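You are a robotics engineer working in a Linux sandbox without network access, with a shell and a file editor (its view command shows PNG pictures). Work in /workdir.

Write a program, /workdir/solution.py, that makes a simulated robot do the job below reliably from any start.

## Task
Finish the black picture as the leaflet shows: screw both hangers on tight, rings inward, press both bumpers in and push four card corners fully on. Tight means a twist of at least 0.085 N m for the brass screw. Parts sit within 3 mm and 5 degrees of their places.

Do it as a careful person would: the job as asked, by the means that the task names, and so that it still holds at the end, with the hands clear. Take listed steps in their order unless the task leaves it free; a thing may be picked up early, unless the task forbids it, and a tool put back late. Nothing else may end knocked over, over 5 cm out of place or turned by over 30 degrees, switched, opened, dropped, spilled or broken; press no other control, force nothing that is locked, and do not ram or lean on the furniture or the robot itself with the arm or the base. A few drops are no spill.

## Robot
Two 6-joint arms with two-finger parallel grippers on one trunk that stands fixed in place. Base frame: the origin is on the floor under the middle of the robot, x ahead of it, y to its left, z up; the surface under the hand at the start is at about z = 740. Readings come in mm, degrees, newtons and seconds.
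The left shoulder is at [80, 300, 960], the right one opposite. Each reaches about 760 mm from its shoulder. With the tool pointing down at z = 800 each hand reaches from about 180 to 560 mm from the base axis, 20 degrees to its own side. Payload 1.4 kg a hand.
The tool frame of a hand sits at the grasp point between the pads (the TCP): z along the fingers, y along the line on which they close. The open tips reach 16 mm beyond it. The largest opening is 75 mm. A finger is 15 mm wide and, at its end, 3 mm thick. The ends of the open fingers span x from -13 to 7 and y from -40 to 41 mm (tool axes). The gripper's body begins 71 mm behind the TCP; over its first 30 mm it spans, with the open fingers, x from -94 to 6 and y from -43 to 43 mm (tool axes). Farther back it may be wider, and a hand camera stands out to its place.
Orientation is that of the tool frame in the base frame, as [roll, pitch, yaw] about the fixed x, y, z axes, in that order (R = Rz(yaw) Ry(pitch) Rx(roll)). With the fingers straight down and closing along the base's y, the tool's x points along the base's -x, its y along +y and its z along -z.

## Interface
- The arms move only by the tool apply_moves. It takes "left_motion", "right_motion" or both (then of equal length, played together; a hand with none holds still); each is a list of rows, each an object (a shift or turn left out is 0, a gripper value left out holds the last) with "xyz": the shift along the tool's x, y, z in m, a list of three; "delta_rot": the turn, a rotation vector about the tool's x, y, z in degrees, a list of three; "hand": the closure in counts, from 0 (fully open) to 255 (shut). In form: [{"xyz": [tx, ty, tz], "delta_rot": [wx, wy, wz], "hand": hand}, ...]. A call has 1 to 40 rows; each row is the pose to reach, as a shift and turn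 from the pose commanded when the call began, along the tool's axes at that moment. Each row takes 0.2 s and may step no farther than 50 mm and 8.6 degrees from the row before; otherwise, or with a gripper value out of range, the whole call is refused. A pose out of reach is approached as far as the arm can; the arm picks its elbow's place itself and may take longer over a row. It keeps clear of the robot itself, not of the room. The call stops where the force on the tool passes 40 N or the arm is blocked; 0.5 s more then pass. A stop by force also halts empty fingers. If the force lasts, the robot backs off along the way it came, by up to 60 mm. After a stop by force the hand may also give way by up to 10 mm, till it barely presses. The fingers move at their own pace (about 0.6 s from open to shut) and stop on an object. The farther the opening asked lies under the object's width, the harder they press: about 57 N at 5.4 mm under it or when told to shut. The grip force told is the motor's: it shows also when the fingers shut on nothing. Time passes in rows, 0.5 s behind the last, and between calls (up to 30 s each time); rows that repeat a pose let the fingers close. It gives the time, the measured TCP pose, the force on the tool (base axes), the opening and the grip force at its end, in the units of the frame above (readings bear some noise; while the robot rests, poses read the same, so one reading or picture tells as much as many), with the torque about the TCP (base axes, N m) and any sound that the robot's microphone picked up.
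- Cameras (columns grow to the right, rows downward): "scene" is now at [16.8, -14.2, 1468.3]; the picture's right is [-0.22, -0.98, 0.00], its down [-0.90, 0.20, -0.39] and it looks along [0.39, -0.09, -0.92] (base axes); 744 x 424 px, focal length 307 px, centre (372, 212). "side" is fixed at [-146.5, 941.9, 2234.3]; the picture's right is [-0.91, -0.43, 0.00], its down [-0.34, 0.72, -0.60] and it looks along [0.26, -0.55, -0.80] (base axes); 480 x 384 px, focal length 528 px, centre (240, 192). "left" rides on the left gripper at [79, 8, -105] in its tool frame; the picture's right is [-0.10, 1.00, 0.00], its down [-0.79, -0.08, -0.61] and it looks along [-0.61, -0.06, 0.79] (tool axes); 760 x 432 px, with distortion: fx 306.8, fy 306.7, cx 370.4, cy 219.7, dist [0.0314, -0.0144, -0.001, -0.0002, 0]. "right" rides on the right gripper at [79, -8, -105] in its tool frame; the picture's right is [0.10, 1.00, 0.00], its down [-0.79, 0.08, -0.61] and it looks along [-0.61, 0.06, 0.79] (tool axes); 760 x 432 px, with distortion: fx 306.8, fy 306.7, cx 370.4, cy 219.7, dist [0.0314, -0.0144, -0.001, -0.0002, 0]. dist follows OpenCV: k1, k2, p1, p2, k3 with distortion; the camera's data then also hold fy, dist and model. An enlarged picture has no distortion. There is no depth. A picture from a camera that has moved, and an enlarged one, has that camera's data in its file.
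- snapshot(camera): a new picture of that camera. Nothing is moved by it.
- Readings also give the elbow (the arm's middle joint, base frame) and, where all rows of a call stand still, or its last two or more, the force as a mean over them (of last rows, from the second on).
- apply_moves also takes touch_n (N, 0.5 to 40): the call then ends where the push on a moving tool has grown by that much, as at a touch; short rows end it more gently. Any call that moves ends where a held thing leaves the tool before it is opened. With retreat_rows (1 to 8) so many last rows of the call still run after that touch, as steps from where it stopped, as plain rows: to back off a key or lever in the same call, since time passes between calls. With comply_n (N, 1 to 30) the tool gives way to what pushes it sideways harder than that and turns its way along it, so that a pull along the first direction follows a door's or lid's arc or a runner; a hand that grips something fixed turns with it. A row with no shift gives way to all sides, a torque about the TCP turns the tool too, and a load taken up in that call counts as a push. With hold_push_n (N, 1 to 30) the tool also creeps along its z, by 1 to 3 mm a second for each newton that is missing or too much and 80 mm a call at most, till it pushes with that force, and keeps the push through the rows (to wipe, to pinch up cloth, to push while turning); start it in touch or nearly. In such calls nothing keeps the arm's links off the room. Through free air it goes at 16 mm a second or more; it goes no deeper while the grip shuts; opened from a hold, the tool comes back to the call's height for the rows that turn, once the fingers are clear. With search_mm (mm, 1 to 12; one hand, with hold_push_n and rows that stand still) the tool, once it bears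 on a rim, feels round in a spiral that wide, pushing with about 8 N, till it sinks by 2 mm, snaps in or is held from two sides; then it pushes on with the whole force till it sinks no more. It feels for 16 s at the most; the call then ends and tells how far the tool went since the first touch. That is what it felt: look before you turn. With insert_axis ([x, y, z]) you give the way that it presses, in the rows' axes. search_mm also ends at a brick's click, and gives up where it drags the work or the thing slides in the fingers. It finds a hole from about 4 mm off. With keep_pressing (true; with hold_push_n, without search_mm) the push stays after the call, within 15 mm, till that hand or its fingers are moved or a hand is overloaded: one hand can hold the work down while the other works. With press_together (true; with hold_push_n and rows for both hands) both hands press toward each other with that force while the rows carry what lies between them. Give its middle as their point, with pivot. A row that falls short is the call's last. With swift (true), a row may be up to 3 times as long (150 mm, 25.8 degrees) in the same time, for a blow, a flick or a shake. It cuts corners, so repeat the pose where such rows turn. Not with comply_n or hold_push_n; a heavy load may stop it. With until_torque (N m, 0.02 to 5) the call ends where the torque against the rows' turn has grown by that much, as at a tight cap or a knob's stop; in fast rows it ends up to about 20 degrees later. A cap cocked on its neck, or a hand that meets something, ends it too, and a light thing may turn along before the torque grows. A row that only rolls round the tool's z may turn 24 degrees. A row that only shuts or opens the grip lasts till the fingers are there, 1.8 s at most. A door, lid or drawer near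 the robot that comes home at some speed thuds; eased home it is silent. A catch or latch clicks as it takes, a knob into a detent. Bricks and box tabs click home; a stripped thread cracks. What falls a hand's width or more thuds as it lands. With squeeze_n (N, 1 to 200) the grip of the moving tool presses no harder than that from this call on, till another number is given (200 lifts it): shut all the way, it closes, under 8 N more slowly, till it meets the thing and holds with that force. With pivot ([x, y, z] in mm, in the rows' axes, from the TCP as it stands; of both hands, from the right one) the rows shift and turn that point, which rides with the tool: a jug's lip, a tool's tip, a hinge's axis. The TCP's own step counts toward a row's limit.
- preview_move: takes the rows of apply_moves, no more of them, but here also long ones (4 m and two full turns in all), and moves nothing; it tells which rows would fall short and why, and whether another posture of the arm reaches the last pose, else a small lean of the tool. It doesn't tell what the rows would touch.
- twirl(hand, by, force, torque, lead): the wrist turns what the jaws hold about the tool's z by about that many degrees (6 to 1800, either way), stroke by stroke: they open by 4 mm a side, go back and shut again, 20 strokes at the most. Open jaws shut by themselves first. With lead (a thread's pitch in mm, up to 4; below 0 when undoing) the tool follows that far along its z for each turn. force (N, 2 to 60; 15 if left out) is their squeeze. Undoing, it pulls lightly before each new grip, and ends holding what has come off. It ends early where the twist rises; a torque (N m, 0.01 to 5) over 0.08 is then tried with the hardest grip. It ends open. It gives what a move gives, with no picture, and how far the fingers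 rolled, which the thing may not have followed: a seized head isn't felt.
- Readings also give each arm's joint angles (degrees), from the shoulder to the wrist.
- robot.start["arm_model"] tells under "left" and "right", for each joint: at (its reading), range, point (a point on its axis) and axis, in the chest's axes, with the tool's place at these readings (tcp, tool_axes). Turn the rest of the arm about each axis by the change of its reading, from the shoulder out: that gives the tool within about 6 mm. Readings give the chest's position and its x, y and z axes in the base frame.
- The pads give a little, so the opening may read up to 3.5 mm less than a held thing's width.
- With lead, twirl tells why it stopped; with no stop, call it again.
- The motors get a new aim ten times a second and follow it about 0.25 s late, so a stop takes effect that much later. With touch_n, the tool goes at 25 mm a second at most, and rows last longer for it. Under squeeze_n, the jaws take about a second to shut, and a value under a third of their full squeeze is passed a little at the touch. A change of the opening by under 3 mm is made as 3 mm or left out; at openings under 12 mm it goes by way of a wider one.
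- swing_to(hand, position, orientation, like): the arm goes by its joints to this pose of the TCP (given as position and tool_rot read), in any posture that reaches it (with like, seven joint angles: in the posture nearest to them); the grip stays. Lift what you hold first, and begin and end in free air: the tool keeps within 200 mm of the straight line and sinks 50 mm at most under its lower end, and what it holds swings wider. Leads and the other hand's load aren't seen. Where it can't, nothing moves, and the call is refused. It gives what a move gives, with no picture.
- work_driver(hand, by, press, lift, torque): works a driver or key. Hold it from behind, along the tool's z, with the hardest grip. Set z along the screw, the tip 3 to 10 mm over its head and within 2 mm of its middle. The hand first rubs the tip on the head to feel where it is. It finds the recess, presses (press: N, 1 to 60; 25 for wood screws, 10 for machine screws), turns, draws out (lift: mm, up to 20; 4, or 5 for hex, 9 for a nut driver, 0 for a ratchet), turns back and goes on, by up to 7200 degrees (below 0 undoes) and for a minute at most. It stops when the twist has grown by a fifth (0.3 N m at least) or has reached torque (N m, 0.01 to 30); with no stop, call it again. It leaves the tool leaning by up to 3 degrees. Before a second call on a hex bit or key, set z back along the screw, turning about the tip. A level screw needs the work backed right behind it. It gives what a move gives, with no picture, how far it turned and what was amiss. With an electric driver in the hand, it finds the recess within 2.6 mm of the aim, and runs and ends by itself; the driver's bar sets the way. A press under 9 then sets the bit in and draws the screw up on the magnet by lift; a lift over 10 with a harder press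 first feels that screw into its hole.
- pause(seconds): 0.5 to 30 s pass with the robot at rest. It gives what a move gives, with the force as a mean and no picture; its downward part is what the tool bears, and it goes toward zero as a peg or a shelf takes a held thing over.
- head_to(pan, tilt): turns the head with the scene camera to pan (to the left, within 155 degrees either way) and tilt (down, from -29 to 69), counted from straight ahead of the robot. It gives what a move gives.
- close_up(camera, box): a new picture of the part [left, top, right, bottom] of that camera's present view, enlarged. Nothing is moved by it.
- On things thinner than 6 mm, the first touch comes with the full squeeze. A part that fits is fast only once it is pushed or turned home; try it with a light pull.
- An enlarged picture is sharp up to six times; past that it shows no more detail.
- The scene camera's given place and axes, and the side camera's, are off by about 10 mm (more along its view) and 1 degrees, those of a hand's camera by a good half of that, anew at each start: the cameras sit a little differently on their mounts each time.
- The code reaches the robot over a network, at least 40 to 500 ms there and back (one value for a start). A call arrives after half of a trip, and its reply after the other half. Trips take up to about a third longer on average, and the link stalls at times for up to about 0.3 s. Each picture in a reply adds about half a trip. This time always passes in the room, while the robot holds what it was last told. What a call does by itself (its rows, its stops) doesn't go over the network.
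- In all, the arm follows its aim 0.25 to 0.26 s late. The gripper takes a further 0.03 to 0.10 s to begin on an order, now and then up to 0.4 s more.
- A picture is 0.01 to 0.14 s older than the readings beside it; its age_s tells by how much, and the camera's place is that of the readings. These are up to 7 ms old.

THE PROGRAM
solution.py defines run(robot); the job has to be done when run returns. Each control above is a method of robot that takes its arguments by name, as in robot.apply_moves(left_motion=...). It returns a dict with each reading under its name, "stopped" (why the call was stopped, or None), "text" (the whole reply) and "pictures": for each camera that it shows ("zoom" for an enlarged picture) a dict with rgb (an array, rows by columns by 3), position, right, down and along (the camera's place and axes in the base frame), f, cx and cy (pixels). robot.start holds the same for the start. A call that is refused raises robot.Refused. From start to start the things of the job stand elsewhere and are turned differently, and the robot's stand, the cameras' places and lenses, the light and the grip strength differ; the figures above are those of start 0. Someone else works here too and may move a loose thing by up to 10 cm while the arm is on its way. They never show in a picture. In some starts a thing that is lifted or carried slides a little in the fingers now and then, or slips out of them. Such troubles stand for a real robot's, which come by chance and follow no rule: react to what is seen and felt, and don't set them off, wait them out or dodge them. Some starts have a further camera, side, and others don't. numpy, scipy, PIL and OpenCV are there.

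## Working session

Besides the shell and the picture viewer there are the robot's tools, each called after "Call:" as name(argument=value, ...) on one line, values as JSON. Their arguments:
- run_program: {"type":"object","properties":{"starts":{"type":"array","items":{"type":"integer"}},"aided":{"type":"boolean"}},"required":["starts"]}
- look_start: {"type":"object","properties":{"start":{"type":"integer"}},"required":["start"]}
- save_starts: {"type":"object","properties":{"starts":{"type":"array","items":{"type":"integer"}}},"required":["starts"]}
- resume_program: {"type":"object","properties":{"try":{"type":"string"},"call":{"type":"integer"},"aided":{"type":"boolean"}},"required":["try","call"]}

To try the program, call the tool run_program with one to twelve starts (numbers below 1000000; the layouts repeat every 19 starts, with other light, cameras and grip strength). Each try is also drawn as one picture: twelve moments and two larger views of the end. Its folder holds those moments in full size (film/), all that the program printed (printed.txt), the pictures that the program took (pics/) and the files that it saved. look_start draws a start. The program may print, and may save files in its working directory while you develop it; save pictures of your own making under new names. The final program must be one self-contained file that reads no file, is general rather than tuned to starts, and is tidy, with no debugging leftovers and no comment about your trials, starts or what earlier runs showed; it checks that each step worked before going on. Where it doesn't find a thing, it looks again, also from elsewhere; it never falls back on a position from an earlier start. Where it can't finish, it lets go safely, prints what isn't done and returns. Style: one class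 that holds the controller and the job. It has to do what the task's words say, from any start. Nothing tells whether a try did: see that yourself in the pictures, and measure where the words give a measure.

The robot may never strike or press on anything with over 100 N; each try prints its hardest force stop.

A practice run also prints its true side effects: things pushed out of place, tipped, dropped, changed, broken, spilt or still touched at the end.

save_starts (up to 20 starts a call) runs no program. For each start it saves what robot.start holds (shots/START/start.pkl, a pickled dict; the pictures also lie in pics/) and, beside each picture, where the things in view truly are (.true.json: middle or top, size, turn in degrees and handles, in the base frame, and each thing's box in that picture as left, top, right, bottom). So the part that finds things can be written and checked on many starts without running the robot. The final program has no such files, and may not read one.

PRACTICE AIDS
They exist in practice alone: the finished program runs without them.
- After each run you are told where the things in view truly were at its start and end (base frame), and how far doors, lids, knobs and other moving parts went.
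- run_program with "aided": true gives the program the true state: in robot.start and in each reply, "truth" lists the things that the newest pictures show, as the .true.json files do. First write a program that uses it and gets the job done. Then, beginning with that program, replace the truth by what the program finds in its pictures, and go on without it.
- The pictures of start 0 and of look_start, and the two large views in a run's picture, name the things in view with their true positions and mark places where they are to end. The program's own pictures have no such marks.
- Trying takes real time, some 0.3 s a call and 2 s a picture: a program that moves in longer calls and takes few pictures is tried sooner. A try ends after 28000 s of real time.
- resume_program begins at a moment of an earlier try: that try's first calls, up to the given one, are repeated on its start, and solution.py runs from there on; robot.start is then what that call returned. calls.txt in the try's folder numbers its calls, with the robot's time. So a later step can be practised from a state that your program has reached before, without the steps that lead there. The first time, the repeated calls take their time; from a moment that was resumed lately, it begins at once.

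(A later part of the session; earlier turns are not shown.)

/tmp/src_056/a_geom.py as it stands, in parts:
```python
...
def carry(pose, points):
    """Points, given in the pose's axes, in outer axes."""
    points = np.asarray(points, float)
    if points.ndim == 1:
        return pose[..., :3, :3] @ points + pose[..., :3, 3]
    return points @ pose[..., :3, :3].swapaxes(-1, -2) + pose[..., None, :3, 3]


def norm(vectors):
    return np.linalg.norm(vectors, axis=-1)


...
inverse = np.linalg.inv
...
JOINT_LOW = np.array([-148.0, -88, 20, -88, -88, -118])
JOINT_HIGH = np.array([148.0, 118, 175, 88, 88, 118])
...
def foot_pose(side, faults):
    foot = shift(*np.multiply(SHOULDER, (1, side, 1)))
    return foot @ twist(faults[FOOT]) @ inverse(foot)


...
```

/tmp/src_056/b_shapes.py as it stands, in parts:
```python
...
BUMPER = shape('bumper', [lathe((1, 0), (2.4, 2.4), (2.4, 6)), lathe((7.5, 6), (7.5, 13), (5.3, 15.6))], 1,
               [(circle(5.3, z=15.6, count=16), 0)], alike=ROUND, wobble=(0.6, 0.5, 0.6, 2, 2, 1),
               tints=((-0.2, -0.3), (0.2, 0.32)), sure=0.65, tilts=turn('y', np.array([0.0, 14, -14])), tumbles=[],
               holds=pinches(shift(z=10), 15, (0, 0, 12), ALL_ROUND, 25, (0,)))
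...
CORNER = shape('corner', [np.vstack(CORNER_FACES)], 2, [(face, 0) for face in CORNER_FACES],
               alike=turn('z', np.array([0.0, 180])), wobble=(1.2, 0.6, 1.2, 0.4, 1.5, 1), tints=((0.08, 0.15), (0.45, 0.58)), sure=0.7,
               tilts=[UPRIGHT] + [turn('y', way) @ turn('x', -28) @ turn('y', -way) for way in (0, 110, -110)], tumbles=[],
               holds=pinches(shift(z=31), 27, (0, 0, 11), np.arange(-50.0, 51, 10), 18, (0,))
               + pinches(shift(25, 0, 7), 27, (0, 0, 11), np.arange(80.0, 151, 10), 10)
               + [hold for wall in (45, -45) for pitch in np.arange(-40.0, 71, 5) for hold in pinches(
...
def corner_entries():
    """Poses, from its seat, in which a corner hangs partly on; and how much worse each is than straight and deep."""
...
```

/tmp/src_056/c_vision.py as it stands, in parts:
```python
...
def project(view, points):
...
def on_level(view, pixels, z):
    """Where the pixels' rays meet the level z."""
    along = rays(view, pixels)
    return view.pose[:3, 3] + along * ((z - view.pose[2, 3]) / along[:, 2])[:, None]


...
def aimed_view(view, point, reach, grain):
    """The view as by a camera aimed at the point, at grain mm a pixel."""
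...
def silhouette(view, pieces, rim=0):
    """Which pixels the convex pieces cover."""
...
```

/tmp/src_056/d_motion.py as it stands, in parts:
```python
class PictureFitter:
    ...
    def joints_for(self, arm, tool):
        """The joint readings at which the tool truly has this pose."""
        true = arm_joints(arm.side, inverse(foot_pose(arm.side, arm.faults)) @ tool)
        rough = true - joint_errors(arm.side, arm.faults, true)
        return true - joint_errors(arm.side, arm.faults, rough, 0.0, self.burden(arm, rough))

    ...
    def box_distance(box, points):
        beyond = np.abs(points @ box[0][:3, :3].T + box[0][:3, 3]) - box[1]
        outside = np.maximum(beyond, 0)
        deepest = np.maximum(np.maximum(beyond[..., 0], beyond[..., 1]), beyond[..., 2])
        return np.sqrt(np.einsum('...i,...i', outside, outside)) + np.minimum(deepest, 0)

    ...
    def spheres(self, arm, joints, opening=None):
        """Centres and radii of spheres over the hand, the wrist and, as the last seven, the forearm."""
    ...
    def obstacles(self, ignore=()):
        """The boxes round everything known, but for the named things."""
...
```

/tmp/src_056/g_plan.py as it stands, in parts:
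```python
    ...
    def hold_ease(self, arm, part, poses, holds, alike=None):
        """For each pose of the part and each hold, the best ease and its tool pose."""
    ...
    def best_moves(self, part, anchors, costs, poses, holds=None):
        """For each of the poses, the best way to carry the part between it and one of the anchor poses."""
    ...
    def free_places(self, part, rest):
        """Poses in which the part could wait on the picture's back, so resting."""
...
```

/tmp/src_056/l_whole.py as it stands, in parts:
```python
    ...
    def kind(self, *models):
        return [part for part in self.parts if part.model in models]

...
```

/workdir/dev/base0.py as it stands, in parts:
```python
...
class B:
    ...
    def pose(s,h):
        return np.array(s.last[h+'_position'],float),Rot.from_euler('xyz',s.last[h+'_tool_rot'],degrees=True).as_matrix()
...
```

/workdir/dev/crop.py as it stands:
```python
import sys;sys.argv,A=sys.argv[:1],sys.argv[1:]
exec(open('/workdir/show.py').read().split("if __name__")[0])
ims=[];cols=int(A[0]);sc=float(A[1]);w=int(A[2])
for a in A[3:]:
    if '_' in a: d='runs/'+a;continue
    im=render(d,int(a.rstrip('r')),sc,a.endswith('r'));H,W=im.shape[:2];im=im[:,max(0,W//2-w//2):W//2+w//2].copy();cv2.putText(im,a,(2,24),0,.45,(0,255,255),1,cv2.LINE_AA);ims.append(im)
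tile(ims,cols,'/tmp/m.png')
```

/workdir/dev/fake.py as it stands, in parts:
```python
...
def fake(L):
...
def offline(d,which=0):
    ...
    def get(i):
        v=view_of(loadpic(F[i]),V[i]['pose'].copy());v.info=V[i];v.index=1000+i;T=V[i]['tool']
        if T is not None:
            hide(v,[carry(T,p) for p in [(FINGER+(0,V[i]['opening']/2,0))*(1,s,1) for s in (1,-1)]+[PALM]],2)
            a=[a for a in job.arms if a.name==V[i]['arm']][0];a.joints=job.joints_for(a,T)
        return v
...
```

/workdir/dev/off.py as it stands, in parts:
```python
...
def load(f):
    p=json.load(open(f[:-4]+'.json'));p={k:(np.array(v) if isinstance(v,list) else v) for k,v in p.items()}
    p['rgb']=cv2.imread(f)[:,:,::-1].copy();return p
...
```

View /tmp/m.png

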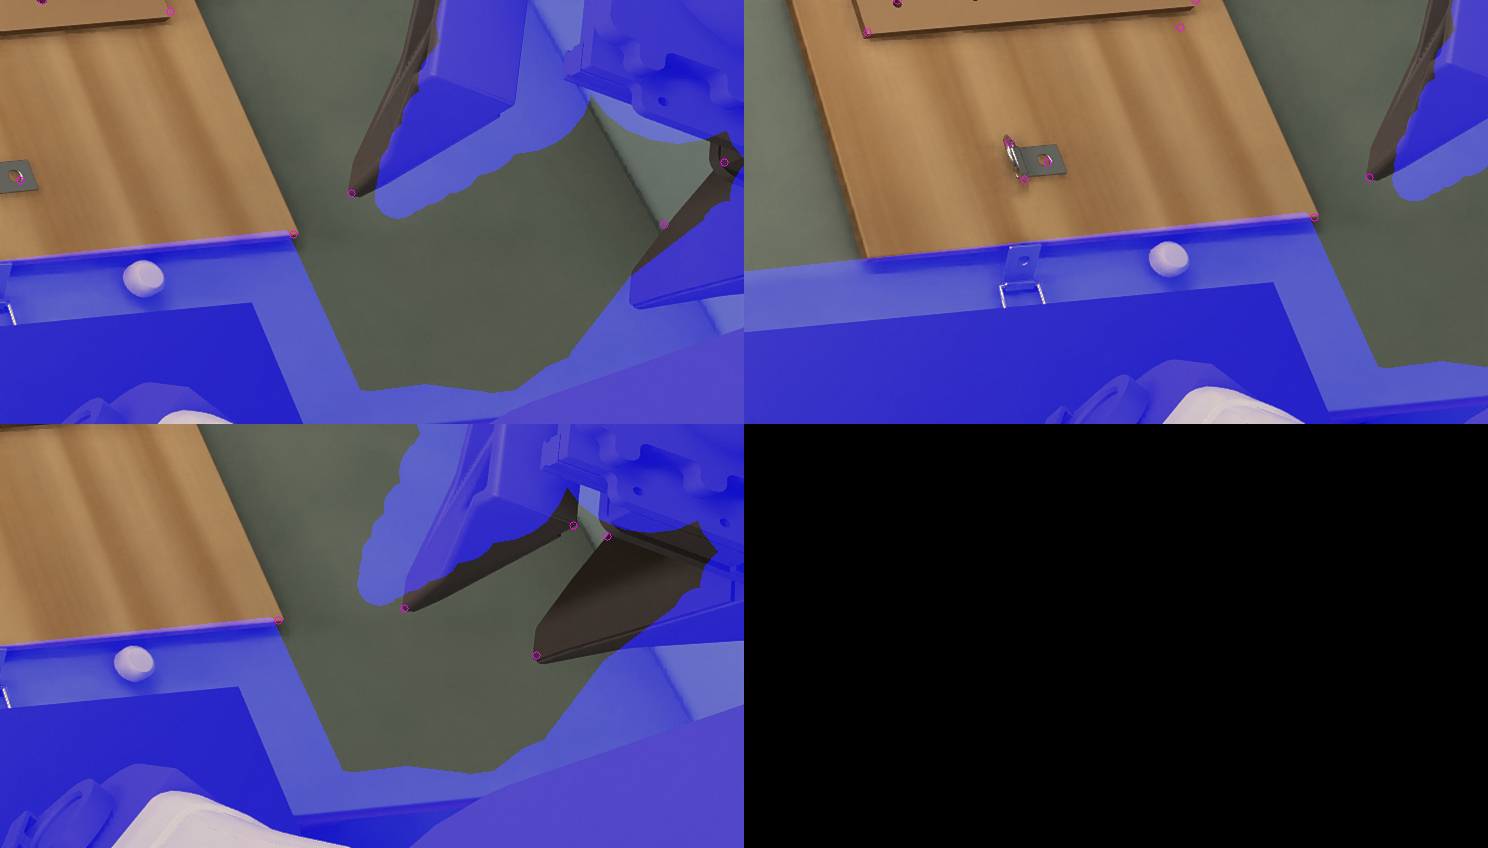

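```bash
cd /workdir && cat > dev/t_mottle.py <<'E'
exec(open('dev/fake.py').read())
R={}
for d in sorted(glob.glob('runs/05[3-6]_*')):
    d=d[5:]
    try: job,get=offline(d,-1)
    except Exception as e: continue
    V=pickle.load(open(f'runs/{d}/views.pkl','rb'))
    for i,w in enumerate(V):
        F=[f for f in w['fits'] if f[0]=='bumper' and f[2]>0.3]
        if not F or len(F)<2: continue
        f=max(F,key=lambda f:f[2]);pose=w['pose']@f[1]
        if w['arm'] and norm(carry(inverse(w['tool']),pose[:3,3]))<40: continue
        v=get(i);mid=carry(pose,BUMPER.middle)
        near=aimed_view(v,mid,15,0.5);ins=near.image[silhouette(near,[carry(pose,p) for p in BUMPER.pieces])&~near.hidden].mean(1)
        if len(ins)<200: continue
        c=np.ptp(np.log(np.percentile(ins,(25,85))+8))
        lab=norm(carry(inverse(job.picture),on_level(v,project(v,mid),824)[0])[:2]-(53,0))<20
        if f[2]>0.55 or lab: R.setdefault((bool(lab),bool(w['arm'])),[]).append((round(c,2),d[-3:],i))
for k,L in R.items(): print(k,len(L),np.percentile([l[0] for l in L],(0,10,50,90,98,100)),sorted(L)[-4:] if not k[0] else sorted(L)[:6])
E
python3 dev/t_mottle.py | sed 's/np.float64//g'
```

```text
(False, False) 70 [0.02 0.22 0.37 0.64 0.67 0.84] [((0.65), '165', 234), ((0.66), '182', 184), ((0.67), '165', 235), ((0.84), '165', 265)]
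(False, True) 159 [0.1  0.26 0.45 0.65 0.87 1.24] [((0.88), '174', 162), ((0.89), '134', 164), ((0.92), '187', 180), ((1.24), '187', 166)]
(True, False) 12 [0.59 0.77 0.92 0.97 0.97 0.97] [((0.59), '177', 374), ((0.77), '177', 366), ((0.81), '177', 365), ((0.91), '177', 371), ((0.92), '177', 14), ((0.92), '177', 368)]
(True, True) 31 [0.14 0.79 0.99 1.04 1.1  1.16] [((0.14), '171', 159), ((0.22), '171', 160), ((0.76), '177', 411), ((0.79), '177', 227), ((0.81), '165', 271), ((0.93), '177', 382)]
```

```bash
cd /workdir && cat > dev/t_room.py <<'E'
exec(open('dev/fake.py').read())
for d in sorted(glob.glob('runs/%s_*'%sys.argv[1])):
    d=d[5:];job,get=offline(d,-1);M=pickle.load(open(f'runs/{d}/moves.pkl','rb'));out=[]
    first=[int(l.split('#')[1].split()[0]) for l in open(f'runs/{d}/out.txt') if l.startswith('STEP fit_bumper')][0]
    for m in M:
        if m['call']<first: continue
        arm=job.arms[m['side']>0]
        c,r=job.spheres(arm,m['j1'][None],40);c=carry(foot_pose(arm.side,arm.faults),c)[0];big=r>12
        room=min((job.box_distance(b,c[big])-r[big]).min() for b in job.obstacles([p.name for p in job.kind(CORNER,BUMPER)]))
        out.append((round(float(room),1),m['call'],m['by']))
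    print(d[-3:],sorted(out)[:4])
E
python3 dev/t_room.py 056
```

```text
171 [(5.5, 417, 'plug_bumper'), (5.7, 418, 'let_go'), (7.1, 414, 'glide'), (7.8, 403, 'glide')]
173 [(-20.2, 749, 'glide'), (-20.1, 752, 'let_go'), (-19.6, 747, 'glide'), (-19.0, 748, 'glide')]
174 [(8.9, 657, 'touch_down'), (9.2, 658, 'let_go'), (10.6, 722, 'let_go'), (10.7, 656, 'touch_down')]
176 [(8.3, 693, 'push_corner'), (9.2, 692, 'push_corner'), (12.3, 518, 'touch_down'), (12.5, 691, 'glide')]
177 [(4.5, 734, 'touch_down'), (4.7, 735, 'let_go'), (5.3, 733, 'glide'), (11.1, 778, 'push_corner')]
179 [(-2.9, 543, 'glide'), (-2.8, 541, 'glide'), (-2.2, 542, 'hang_corner'), (-0.4, 525, 'touch_down')]
180 [(7.5, 555, 'glide'), (8.5, 553, 'hang_corner'), (8.9, 554, 'hang_corner'), (9.0, 552, 'glide')]
182 [(16.3, 421, 'glide'), (16.3, 423, 'pinch'), (16.7, 424, 'pinch'), (16.7, 425, 'pinch')]
184 [(11.0, 509, 'glide'), (11.4, 543, 'touch_down'), (11.4, 544, 'let_go'), (12.5, 542, 'touch_down')]
185 [(1.4, 325, 'pinch'), (1.5, 327, 'pinch'), (1.8, 326, 'pinch'), (2.1, 323, 'glide')]
187 [(4.7, 380, 'let_go'), (5.0, 379, 'touch_down'), (6.7, 378, 'glide'), (10.1, 451, 'pinch')]
189 [(9.5, 525, 'touch_down'), (10.0, 526, 'let_go'), (10.8, 647, 'let_go'), (11.1, 646, 'touch_down')]
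```

```bash
cd /workdir && grep -n "tool_with\|likeness" src/*.py | cut -c1-150; sed -n 1,130p src/k_job.py
```

```text
src/c_vision.py:180:def likeness(view, model, pose):
src/h_handle.py:174:    def tool_with(self, arm, pose):
src/h_handle.py:187:            tool = self.tool_with(arm, self.see_picture(arm) @ goal)
src/i_find.py:86:            agreement, colour = likeness(view, model, fit.pose)
src/k_job.py:65:            tool = self.tool_with(arm, shift(z=-0.2) @ self.see_picture(arm) @ hanger.seat)
    # ------------------------------------------------------------ the steps of the job

    def offset(self, part):
        """The shift and turn of the part from its seat, in the picture's axes."""
        gaps = gap(inverse(self.picture) @ part.pose @ part.model.alike, part.seat)
        return gaps[norm(gaps[:, 3:]).argmin()] * (1, 1, 1, 1, 1, part.model.alike is not ROUND)

    def sits(self, part, distance, angle):
        return part.pose is not None and norm(self.offset(part)[:3]) < distance and norm(self.offset(part)[3:]) < angle

    def in_hole(self, part):
        return self.sits(part, SCREW_TRAVEL + 2, 20) and norm(self.offset(part)[:2]) < 2.5

    def measure(self, arm, part, reach=4, doubt=ON_LEVEL, needed=True):
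        """Places a part on the picture anew with the hand's camera. Gives the picture's pose as this arm finds it."""
        picture = self.see_picture(arm)
        fit = self.see_part(arm, part, picture @ inverse(self.picture) @ part.pose, reach, doubt)
        if fit.score > 0.42:
            part.pose = self.picture @ inverse(picture) @ fit.pose
        elif needed:
            self.lose(part)
        print('   OFFSET', part.name, self.offset(part), end=''); true_offset(self, part) or print()  # DEV
        return picture

    def draw_picture(self, cradle):
        """Slides the cradle a little nearer by its post where the picture's upper corners are hard to reach."""
        entries, costs = corner_entries()
        reach = min(max((self.hold_ease(arm, part, self.picture @ part.seat @ entries, CORNER.holds)[0].max(1) * (1 - costs)).max()
                        for arm in self.arms) for part in self.parts if part.model is CORNER)
        distance, way = CRADLE_TRAVEL - norm((self.picture - cradle.pose)[:3, 3]), -self.picture[:3, 0]
        if reach > 0.4 or distance < 12:
            return
        distances = np.arange(distance, 10, -7)
        distance, move = max(zip(distances, self.best_moves(cradle, [self.picture], [0], self.picture @ shift(-distances))),
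                             key=lambda choice: choice[0] * min(choice[1].merit, 0.4))
        self.require(move.merit > 0, 'the cradle is out of reach')
        arm, pad, force, gone = move.arm, np.array([0, 0, 10.0]), 4, 0.0
        print('draw', arm.name, move.hold.pitch, round(move.merit, 2), round(reach, 2), '#', self.robot.n, self.robot.clock); tell(self, 'cradle', 'black')  # DEV
        self.approach(arm, [self.backed(move.tools[0], 30)], move.hold.opening)
        tool = self.see_picture(arm) @ inverse(move.hold.grip)
        self.glide(arm, self.backed(tool, 25), tool)
        self.settle(arm, tool, pad, 0.8)
        self.set_jaws(arm, 0)
        gripped = abs(arm.opening - move.hold.width) < 4
        while gripped and gone < distance - 1 and force < 16:
            gripped = self.push(arm, shift(*way * min(gone + 5, distance)) @ tool, pad, way * force, 5)
            before, gone = gone, min((carry(self.tool(arm), pad) - carry(tool, pad)) @ way, np.inf if gripped else gone + 8)
            force += 0.8 * (gone - before < 1.5)
        tool = self.tool(arm)
        self.push(arm, tool, pad, (0, 0, 0))
        self.set_jaws(arm, move.hold.opening + 10)
        self.glide(arm, shift(*way * 4) @ self.backed(tool, 30))
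        self.park(arm)
        self.place_picture(shift(*way * gone) @ self.picture)
        self.require(self.track_picture(20) and gone > distance / 2, 'the cradle did not slide')
        tell(self, 'cradle', 'black')  # DEV

    def lay_hanger(self, hanger):
        """Lays the hanger over its hole."""
        move = self.bring(hanger, [hanger.seat])
        arm = move.arm
        self.hover(move)
        self.gauge(arm, hanger.seat, (1, 1 / 2))
        for _ in range(3):
            tool = self.tool_with(arm, shift(z=-0.2) @ self.see_picture(arm) @ hanger.seat)
            error = gap(self.tool(arm) @ arm.grip, tool @ arm.grip)
            print('   slid', error, '#', self.robot.n)  # DEV
            if norm(error[:2]) < 0.55 and abs(error[5]) < 1.5 or norm(error[3:5]) > 8:
                break
            self.settle(arm, tool, arm.grip[:3, 3], 0.4, (1, 1, 0.3))
        self.touch_down(arm, (tool @ arm.grip)[2, 3])
        self.let_go(arm, self.picture @ hanger.seat)
        self.measure(arm, hanger)

    def stand_screw(self, screw, hanger):
        """Stands the screw in its hole, through the hanger: it is in when its tip gets under the picture's back."""
        move = self.bring(screw, [screw.seat])
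        arm, seat, trim = move.arm, screw.seat[:3, 3], np.zeros(2)
        self.hover(move)
        self.measure(arm, hanger)
        besides = shift(np.array([-13.0, 13]), 0, 1) @ screw.seat
        ways = shift(*(self.picture @ (besides - screw.seat))[:, :3, 3].T) @ move.tools[1]
        self.gauge(arm, besides[self.ease(arm, ways, arm.opening, (screw.name,)).argmax()], (1,))

        def is_in(miss):
            return miss[2] < 0.5 - 0.2 * max(0, norm(miss[:2]) - 0.8)

        for rehearsals in [(1, 1 / 2), (), (1 / 2,)] * 2:
            astray = self.offset(hanger)[:2]
            self.require(norm(astray) < 5, 'the hanger has moved')
            aim = astray * max(0.4, 1 - 0.6 / (norm(astray) + 0.01))
            miss = self.lower(arm, shift(*aim + trim, 2.4) @ screw.seat, 3, rehearsals)[0] - seat
            print('   tried', miss, 'aim', aim, 'trim', trim, end=''); true_offset(self, screw) or print()  # DEV
            trim = np.clip(trim - 0.55 * (miss[:2] - aim), -4, 4)
            for radius in (0, 1.5, 2.5):
                if not is_in(miss) and (miss[2] < 1.7 or radius < 2):
                    miss = self.rub(arm, np.array([aim * (miss[2] > 1.7), (0, 0)]) - miss[:2], radius) - seat
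                    print('   rubbed', miss, radius, end=''); true_offset(self, screw) or print()  # DEV
            if is_in(miss) or self.tug(arm, seat + miss):
                self.let_go(arm, self.picture @ screw.seat)
                self.measure(arm, screw, 4, spread(1, 1, 0.1, 4, 4, 1))
                hanger.pose = shift(*(screw.pose - hanger.pose)[:2, 3]) @ hanger.pose
                self.measure(arm, hanger, 8)
                return
            self.measure(arm, hanger, 6, needed=False)
        self.require(False, 'the screw does not find its hole')

    def square_hanger(self, hanger):
        """Turns the hanger straight on its screw by its ring."""
        move = self.best_moves(hanger, [self.picture @ hanger.seat], [0], [hanger.pose], RING_HOLDS)[0]
        self.require(move.merit > 0, "the hanger's ring is out of reach")
        arm, hand = move.arm, inverse(move.hold.grip)
        print('square', hanger.name, arm.name, move.hold.width, move.hold.pitch, round(move.merit, 2), '#', self.robot.n, self.robot.clock)  # DEV
        self.approach(arm, [self.backed(move.tools[1], 25), self.backed(move.tools[1], 35)], 40)
        picture = self.measure(arm, hanger)
        way = picture @ hanger.seat @ turn('z', np.linspace(self.offset(hanger)[5], 0, 4)) @ hand
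        self.glide(arm, self.backed(way[0], 22), way[0], opening=34)
        self.settle(arm, way[0], (0, 0, 10), 0.7, (0.4, 1, 0.4))
        self.set_jaws(arm, 0, 8)
        self.glide(arm, *way[1:], stride=4, learn=0)
        hanger.pose = self.picture @ hanger.seat
        for _ in range(6):
            self.measure(arm, hanger, 4, spread(1, 1, 0.5, 4, 2, 5), False)
            if abs(self.offset(hanger)[5]) < 1.5:
                break
            self.nudge(arm, -hanger.pose[:3, 1] * np.clip(0.25 * self.offset(hanger)[5], -1, 1))
        self.set_jaws(arm, 34)
        self.glide(arm, self.backed(self.tool(arm), 25), stride=16)
        hanger.pose = self.picture @ hanger.seat
        self.measure(arm, hanger)
```

```bash
cd /workdir && ./lg 056_start176 345 420 | cut -c1-130 | grep -v "^track\|^review\|^picture \[\|^see \|^held\|^pinch"; echo; ./lg 056_start177 452 476 all| cut -c1-130 | grep -v "^track\|^review"; echo;  ./lg 056_start179 330 400 all | cut -c1-130 | grep -v "^track\|^review\|^picture \[\|^swoop"
```

```text
OFFSET right bumper [0 -0.1 1.6 0.5 -0.2 0] TRUE [-0.5 1.1 1.2] yaw -28.0 tilt 0
>> #497 heard: snap
347:STEP fit_corner upper left corner # 499 778.2
348:move upper left corner left 27 -30.0 0.82 relay # 499 778.2
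first upper left corner [11.9 2.2 3 0 0.4 0.3] 0.72 v 196
355:move upper left corner right 52 15.0 1.21 relay # 520 812.1
first upper left corner [-10.7 14.1 -1.4 -0.4 -0.4 -3.9] 0.86 v 201
362:move upper left corner right 52 15.0 1.21 relay # 543 847.2
369:move upper left corner right 52 15.0 1.21 relay # 560 866.6
376:move upper left corner right 52 15.0 1.21 relay # 578 886.9
383:move upper left corner right 52 15.0 1.21 relay # 597 908.7
390:move upper left corner right 52 15.0 1.21 relay # 612 926.0
upper left corner: the corner does not come to lie as needed
SEAT lower right corner [0.6 0.6 0.1 1] False v 233 TRUE [73.8 72.3 24] yaw 34.0 tilt 180
403:STEP fit_corner upper left corner # 637 953.6
404:move upper left corner right 52 -20.0 0.95 relay # 637 953.6
411:move upper left corner left 52 50.0 0.06 # 659 986.0
tilt 11 depth 15 dip 2.5 err [1.4 -1.5 0.6 0 -0.6 -0.2] F [-0.1 -0.8 0.2] w 51.2 # 680
TRUE [3.5 26.1 0] yaw -74.0 tilt 178

452:move lower left corner left 52 35.0 1.0 # 647 1163.6
first lower left corner [-7.9 7.3 -1.6 -0.5 -0.2 -2.9] 0.85 v 291
see lower left corner [-0.4 -1.2 0.6 0.1 0.2 -0.1] 0.77 1.0 v 292
see lower left corner [0.5 -0.2 -0.3 0.3 0.3 -0.4] 0.75 1.0 v 293
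pinch 0.75 2 w 51.6 [0 -0.1 -0.8 0.2 0.1 0]
held [-1.2 0 0.3 -0.1 0 0.2] 0.88 0.88 0.79 51.6 v 294
held [-0.7 -0.1 0.8 -0.1 0 -0.1] 0.87 0.87 0.79 51.6 v 295
picture [0.1 -0.8 -0.4 -0.1 0.1 0] 0.86 0.3 v 296
tilt 11 depth 23 dip 2.5 err [-6.5 5.5 -2.5 1.1 1.6 0.1] F [0.8 0.1 1.7] w 51.2 # 663
TRUE [-22.1 29.1 -2] yaw -90.0 tilt 4
tilt 11 depth 23 dip 6 err [-6.6 4.6 -0.8 0.8 1.5 -0.2] F [-0.1 0 1.3] w 51.2 # 665
TRUE [-22.1 28.1 -2] yaw -90.0 tilt 7
held [-3.6 0.5 -3 -0.8 -10.3 -0.8] 0.34 SLID 0.87 0.78 51.2 v 297
lower left corner: the corner does not go on
SEAT lower left corner [0.6 0.6 0.1 1] False v 299 TRUE [54.5 -6.5 24] yaw -100.0 tilt 0
examine [281.2 -40.1 831.4] [('corner', np.float64(-0.05), np.float64(0.9)), ('corner', np.float64(-0.02), np.float64(0.85)), ('co
471:STEP fit_corner lower left corner # 679 1218.5
472:move lower left corner left 52 35.0 0.93 # 679 1218.5
first lower left corner [0.3 0.8 -1.4 1.4 -0.5 0.3] 0.83 v 302
see lower left corner [-0.6 -2 -1.3 1.3 1.3 -0.6] 0.75 1.0 v 303
see lower left corner [-0.3 -1.7 0.2 0.4 0.7 -0.1] 0.8 1.0 v 304
pinch 0.77 3 w 51.1 [-0.3 -0.1 -0.7 0.1 0.1 0.2]

rubbed [-0.2 -0.2 0] 2 TRUE [-0.5 -0.9 6.2] yaw 116.0 tilt 3
held [0 0 -0.1 -0.2 0 0.1] 0.61 0.61 0.76 13.9 v 190
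rubbed [-0.8 -1.6 0.2] 3.5 TRUE [-0.5 -1.9 6.2] yaw 116.0 tilt 3
held [-0.1 0.1 0.1 -0.5 -0.1 0] 0.56 0.56 0.73 13.9 v 195
tried [0.8 -0.8 0.2] [0.8 -0.8 0] TRUE [0.5 -0.9 6.2] yaw 115.0 tilt 2
held [-0.1 0.1 0 -0.4 -0.3 0] 0.59 0.59 0.74 13.9 v 197
rubbed [0.8 -0.4 0.1] 0 TRUE [0.5 -0.9 6.2] yaw 115.0 tilt 2
held [0 0 -0.1 0 -0.5 0] 0.61 0.61 0.74 13.9 v 199
rubbed [1.1 0 0.1] 2 TRUE [1.5 -0.9 6.2] yaw 114.0 tilt 2
held [0 0 0 -0.2 0.2 0] 0.58 0.58 0.74 13.9 v 201
rubbed [1.6 -2 0.1] 3.5 TRUE [1.6 -2.9 6.2] yaw 114.0 tilt 2
held [0.1 -0.1 0.1 0.5 0.8 0] 0.58 0.58 0.73 13.9 v 204
tried [-0.6 -0.4 0.1] [-0.6 -0.5 0] TRUE [-0.5 -0.9 6.2] yaw 113.0 tilt 1
held [0 0 0 0 0.2 0] 0.54 0.54 0.73 13.9 v 206
rubbed [-0.3 -0.5 0.1] 0 TRUE [-0.5 -0.9 6.2] yaw 113.0 tilt 1
held [0 0.1 0 -0.8 -0.1 -0.1] 0.55 0.55 0.74 13.9 v 208
rubbed [0.7 -1 0.1] 2 TRUE [0.5 -1.9 6.2] yaw 113.0 tilt 0
held [-0.1 0 0.1 0.5 -0.2 0] 0.6 0.6 0.74 13.9 v 210
rubbed [2.1 -0.3 0] 3.5 TRUE [2.5 -0.9 6.2] yaw 113.0 tilt 1
held [0 0.1 0 -0.4 0.1 0.1] 0.56 0.56 0.74 13.9 v 214
tried [-0.6 0.4 0] [-0.5 0.4 0] TRUE [-0.5 0.1 6.2] yaw 112.0 tilt 1
held [0 0 0 0.2 -0.2 0] 0.57 0.57 0.74 13.9 v 216
rubbed [-0.5 0.3 0] 0 TRUE [-0.5 0.1 6.2] yaw 112.0 tilt 1
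held [0 0 0.1 0.4 0.1 0] 0.55 0.55 0.73 13.9 v 218
rubbed [-1.5 -0.5 -0.1] 2 TRUE [-1.5 -0.9 6.2] yaw 112.0 tilt 0
held [0 0 0 -0.5 0.2 0] 0.6 0.6 0.74 13.9 v 220
rubbed [2.5 -1.2 0.1] 3.5 TRUE [2.5 -1.9 6.2] yaw 112.0 tilt 0
right bumper: the bumper's stem does not go in
SEAT lower right corner [0.6 0.6 0.1 1] False v 223 TRUE [27.4 326.5 -59] yaw -175.0 tilt 90
spot bumper [562.8 -415 750.7] 1.0 0.83 v 225
spot bumper [562.9 -415.1 750.5] 1.0 0.83 v 225
spot bumper [562.7 -415 750.8] 1.0 0.83 v 225
391:STEP fit_bumper right bumper # 463 844.9
392:move right bumper right 15 10.0 0.93 # 463 844.9
first right bumper [-0.1 -0.2 1.1 -0.2 0.3 2.4] 0.85 v 226
see right bumper [0.1 -0.2 0.2 0.3 0.1 1.7] 0.67 1.0 v 227
see right bumper [-0.1 0.2 0.2 -0.3 0.3 2.3] 0.63 1.0 v 228
pinch 0.84 7 w 13.3 [0.4 0.1 1.7 -0.4 -0.2 0.1]
held [-2.5 -0.2 -0.3 0.7 -3.8 0.3] 0.28 SLID 0.52 0.77 13.3 v 229
held [0.1 0 0.1 0.6 1 -0.1] 0.47 0.47 0.77 13.3 v 230
```

```bash
cd /workdir && ./lg 056_start179 285 330 all | cut -c1-130 | grep -v "^track\|^review\|^picture \["; ./lg 056_start179 399 425 all | cut -c1-130 | grep -v "^track\|^review\|^picture \["; grep "FINAL.*bumper" -A1 runs/056_start179/out.txt; python3 dev/crop.py 4 0.62 470 056_start179 213 214 215 216 230 236 237 238
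```

```text
gauge [1.1 -0.3 0.1]
swoop [0.7 -0.5 4.3] # 359
swoop [0 0 2.4] # 361
swoop [0.7 -0.2 -0.9] # 363
held [-0.1 -0.1 0 0.7 -0.4 -0.1] 0.55 0.55 0.76 13.9 v 165
tried [0.5 -0.2 -0.6] [0.2 0 0] TRUE [0.5 -0.9 5.2] yaw 117.0 tilt 5
held [-0.2 0 0.1 0.3 -0.8 0] 0.59 0.59 0.76 13.9 v 167
rubbed [0.2 -0.2 0.1] 0 TRUE [0.5 -0.9 5.2] yaw 117.0 tilt 5
held [0 -0.1 0 0.7 0.1 0] 0.63 0.63 0.76 13.9 v 169
rubbed [0.1 -0.3 -0.1] 2 TRUE [0.5 -0.9 5.2] yaw 117.0 tilt 5
held [-0.1 -0.1 0 0.4 -0.6 0.1] 0.59 0.59 0.74 13.9 v 171
rubbed [-0.3 -0.4 0.1] 3.5 TRUE [0.5 -0.9 5.2] yaw 117.0 tilt 5
swoop [0.5 -0.1 -0.6] # 377
held [0 0.1 0 -0.6 -0.1 -0.1] 0.62 0.62 0.76 13.9 v 174
tried [-0.4 -0.1 0] [-0.4 -0.1 0] TRUE [-0.5 -0.9 6.2] yaw 116.0 tilt 5
held [-0.1 0.1 0 -0.3 -0.6 -0.1] 0.66 0.66 0.76 13.9 v 176
rubbed [0.1 0 0.2] 0 TRUE [0.5 -0.9 6.2] yaw 116.0 tilt 5
held [0 0 0 0 0 0] 0.59 0.59 0.76 13.9 v 178
rubbed [-0.7 -0.5 0] 2 TRUE [-0.5 -0.9 6.2] yaw 116.0 tilt 5
held [0 0 0 -0.2 -0.2 0] 0.62 0.62 0.76 13.9 v 180
rubbed [2 -0.3 0] 3.5 TRUE [2.5 -0.9 6.2] yaw 116.0 tilt 5
swoop [0.3 -0.8 3.6] # 391
swoop [0.9 0 -0.3] # 393
held [-0.1 0 0.1 0.3 -0.6 0] 0.56 0.56 0.76 13.9 v 184
tried [0.8 -0.1 0] [0.8 -0.1 0] TRUE [0.5 -0.9 6.2] yaw 116.0 tilt 3
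held [-0.1 0.1 0 -0.7 -0.5 0] 0.55 0.55 0.76 13.9 v 186
rubbed [0.9 -0.1 0.1] 0 TRUE [0.5 -0.9 6.2] yaw 115.0 tilt 4
held [-0.1 0.1 0 -0.3 -0.6 0.1] 0.59 0.59 0.76 13.9 v 188
swoop [-1.9 -0.6 0.9] # 482
swoop [0.2 -0.4 0] # 484
held [0.2 0 0.1 -0.1 1.1 0] 0.6 0.6 0.78 13.9 v 233
gauge [-0.1 -0.8 0.3]
swoop [-0.9 -0.9 2.8] # 488
swoop [0.5 -0.6 3] # 490
swoop [0.3 -0.4 -3.3] # 492
held [0.2 0.1 0 -0.8 1 0] 0.56 0.56 0.78 13.9 v 238
tried [0 0.5 -3.2] [-0.3 0.6 -2.2] TRUE [0.5 0.1 3.2] yaw 115.0 tilt 3
press right bumper right 330.0 0.0 # 497 910.7
see right bumper [0.1 0.2 -0.2 0.2 0.1 -0.1] 0.69 1.0 v 241
OFFSET right bumper [0 0.2 1.8 0.2 0.1 0] TRUE [0.5 0.1 1.2] yaw 115.0 tilt 0
>> #504 heard: snap
420:STEP fit_corner upper left corner # 506 925.7
421:move upper left corner left 27 -20.0 0.66 relay # 506 925.7
first upper left corner [1.5 0.3 -1.2 0 -0.4 0] 0.81 v 242
see upper left corner [0.1 -0.7 -0.3 0.2 -0.1 0] 0.89 0.87 v 243
see upper left corner [0.3 -0.8 -0.8 -0.1 -0.1 -0.2] 0.9 0.78 v 244
pinch 0.4 5 w 25.8 [0.3 0 0 0.1 0.1 0]
FINAL left bumper [0. 0. 0. 0. 0. 0.] 0
      TRUE [1.  2.  0.2] yaw 136.0 tilt 0
FINAL right bumper [0. 0. 0. 0. 0. 0.] 1
      TRUE [0.  2.  0.2] yaw 115.0 tilt 0
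```

View /tmp/m.png

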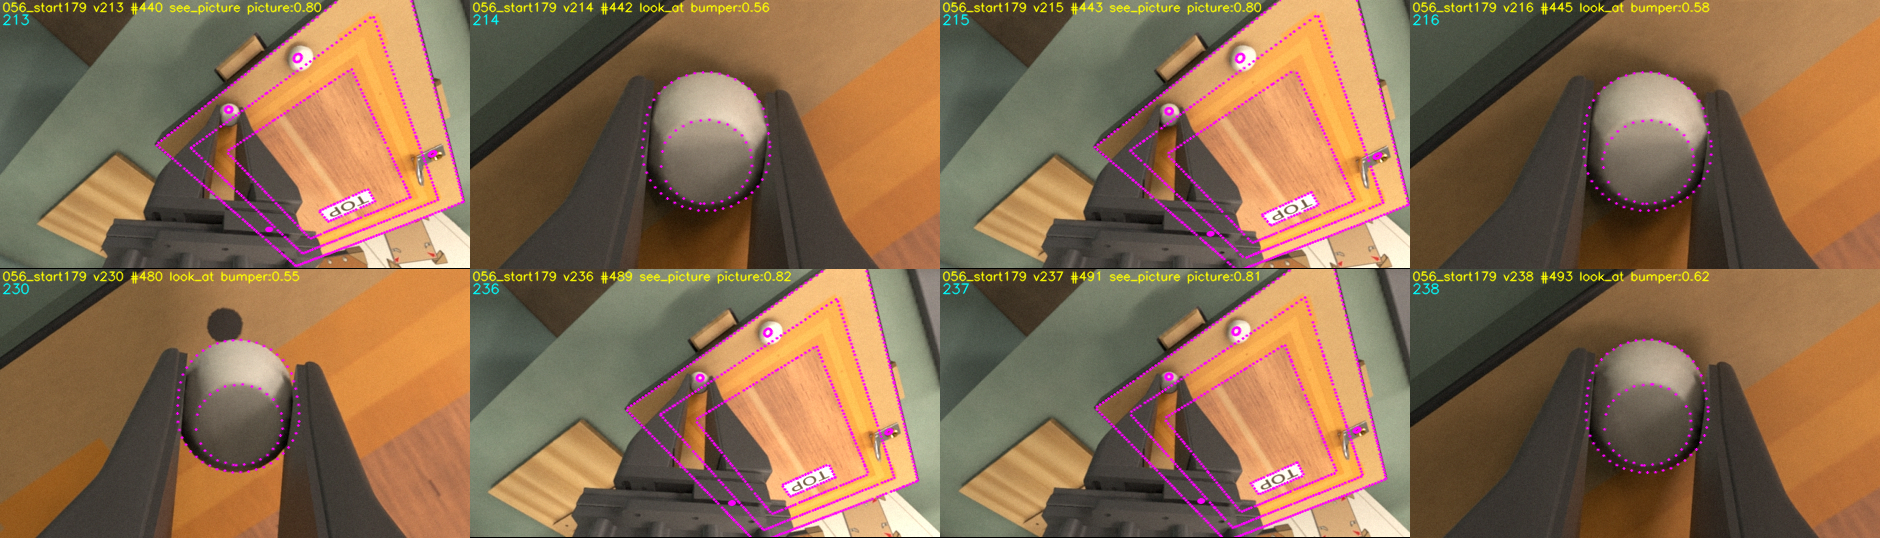

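```bash
cd /workdir && ls runs/056_start176/state*; cat > dev/t_176.py <<'E'
exec(open('dev/fake.py').read())
for d in ('056_start176','056_start173','056_start174','056_start180'):
    job,get=offline(d,-1)
    for a in job.arms: a.joints=a.rest.copy()
    entries,costs=corner_entries();print(d,job.picture[:3,3])
    for p in job.kind(CORNER): p.pose=None
    for part in job.kind(CORNER)[:2]:
        goals=job.picture@part.seat@entries
        for arm in job.arms:
            e,T=job.hold_ease(arm,part,goals,CORNER.holds);e2=e*(1-costs[:,None])
            ks=np.argsort(-e2.max(0))[:4]
            if e2.max()>0: print('  ',part.name,arm.name,[(int(k),CORNER.holds[k].width,float(CORNER.holds[k].pitch),round(float(e2[:,k].max()),2)) for k in ks],job.joints_for(arm,T[e2[:,ks[0]].argmax(),ks[0]]).round())
        places=job.free_places(part,CORNER.waits[0])
        on=np.array([m.merit for m in job.best_moves(part,goals,costs,places)]);print('   onward',np.sort(on)[::-1][:5])
print(JOINT_LOW,JOINT_HIGH)
E
python3 dev/t_176.py; grep "^move upper\|^draw" runs/056_start17[34]/out.txt | cut -c1-100
```

```text
runs/056_start176/state_46.pkl
runs/056_start176/state_633.pkl
runs/056_start176/state_888.pkl
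056_start176 [515.23 -58.57 824.  ]
   upper left corner left [(64, 52, 50.0, 0.2), (66, 52, 55.0, 0.17), (68, 52, 60.0, 0.17), (70, 52, 65.0, 0.16)] [-14.  69.  41.  42. -43. -44.]
   onward [0.23 0.23 0.23 0.23 0.23]
   upper right corner right [(29, 52, -35.0, 0.72), (107, 52, 45.0, 0.71), (105, 52, 40.0, 0.56), (108, 52, 45.0, 0.29)] [ 16.  63.  48.  33. -10. -15.]
   onward [0.76 0.76 0.76 0.76 0.76]
056_start173 [502.45 -55.64 824.  ]
   upper left corner left [(62, 52, 45.0, 0.29), (68, 52, 60.0, 0.25), (66, 52, 55.0, 0.24), (70, 52, 65.0, 0.23)] [-17.  63.  51.  34. -35. -44.]
   onward [0.33 0.33 0.33 0.33 0.33]
   upper right corner right [(29, 52, -35.0, 0.34), (108, 52, 45.0, 0.29), (105, 52, 40.0, 0.24), (103, 52, 35.0, 0.23)] [ 15.  68.  40.  41. -12. -23.]
   onward [0.42 0.42 0.42 0.42 0.42]
056_start174 [509.37  35.38 824.  ]
   upper left corner left [(62, 52, 45.0, 0.29), (57, 52, 35.0, 0.25), (59, 52, 40.0, 0.25), (55, 52, 30.0, 0.24)] [ -7.  61.  54.  44. -41. -61.]
   onward [0.34 0.33 0.33 0.33 0.33]
   upper right corner right [(108, 52, 45.0, 0.29), (110, 52, 50.0, 0.22), (112, 52, 55.0, 0.17), (114, 52, 60.0, 0.16)] [14. 67. 43. 46. 37. 53.]
   onward [0.33 0.33 0.33 0.33 0.33]
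056_start180 [490.66 -70.01 824.  ]
   upper left corner left [(60, 52, 40.0, 0.5), (62, 52, 45.0, 0.44), (64, 52, 50.0, 0.32), (70, 52, 65.0, 0.28)] [-18.  66.  43.  49. -35. -58.]
   onward [0.55 0.55 0.55 0.55 0.55]
   upper right corner right [(31, 52, -30.0, 0.86), (33, 52, -25.0, 0.85), (99, 52, 25.0, 0.77), (101, 52, 30.0, 0.77)] [ 17.  58.  57.  32.  -8. -14.]
   onward [0.89 0.89 0.89 0.89 0.89]
[-148.  -88.   20.  -88.  -88. -118.] [148. 118. 175.  88.  88. 118.]
runs/056_start173/out.txt:draw right -40.0 0.78 -0.02 # 40 96.9
runs/056_start173/out.txt:move upper left corner left 27 0.0 0.94 relay # 645 921.1
runs/056_start173/out.txt:move upper left corner left 52 45.0 0.33  # 663 954.1
runs/056_start173/out.txt:move upper right corner left 27 -40.0 0.46 relay # 711 1046.1
runs/056_start173/out.txt:move upper right corner right 52 -35.0 0.37  # 726 1072.2
runs/056_start173/out.txt:move upper right corner left 27 -20.0 0.62 relay # 808 1353.5
runs/056_start173/out.txt:move upper right corner right 52 -35.0 0.32  # 825 1385.2
runs/056_start174/out.txt:draw right -40.0 0.78 0.01 # 40 109.3
runs/056_start174/out.txt:move upper left corner left 27 -10.0 1.09 relay # 558 1064.3
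runs/056_start174/out.txt:move upper left corner left 52 35.0 0.38  # 585 1107.1
runs/056_start174/out.txt:move upper right corner left 27 -40.0 0.41 relay # 636 1213.5
runs/056_start174/out.txt:move upper right corner right 52 45.0 0.33  # 659 1251.8
```

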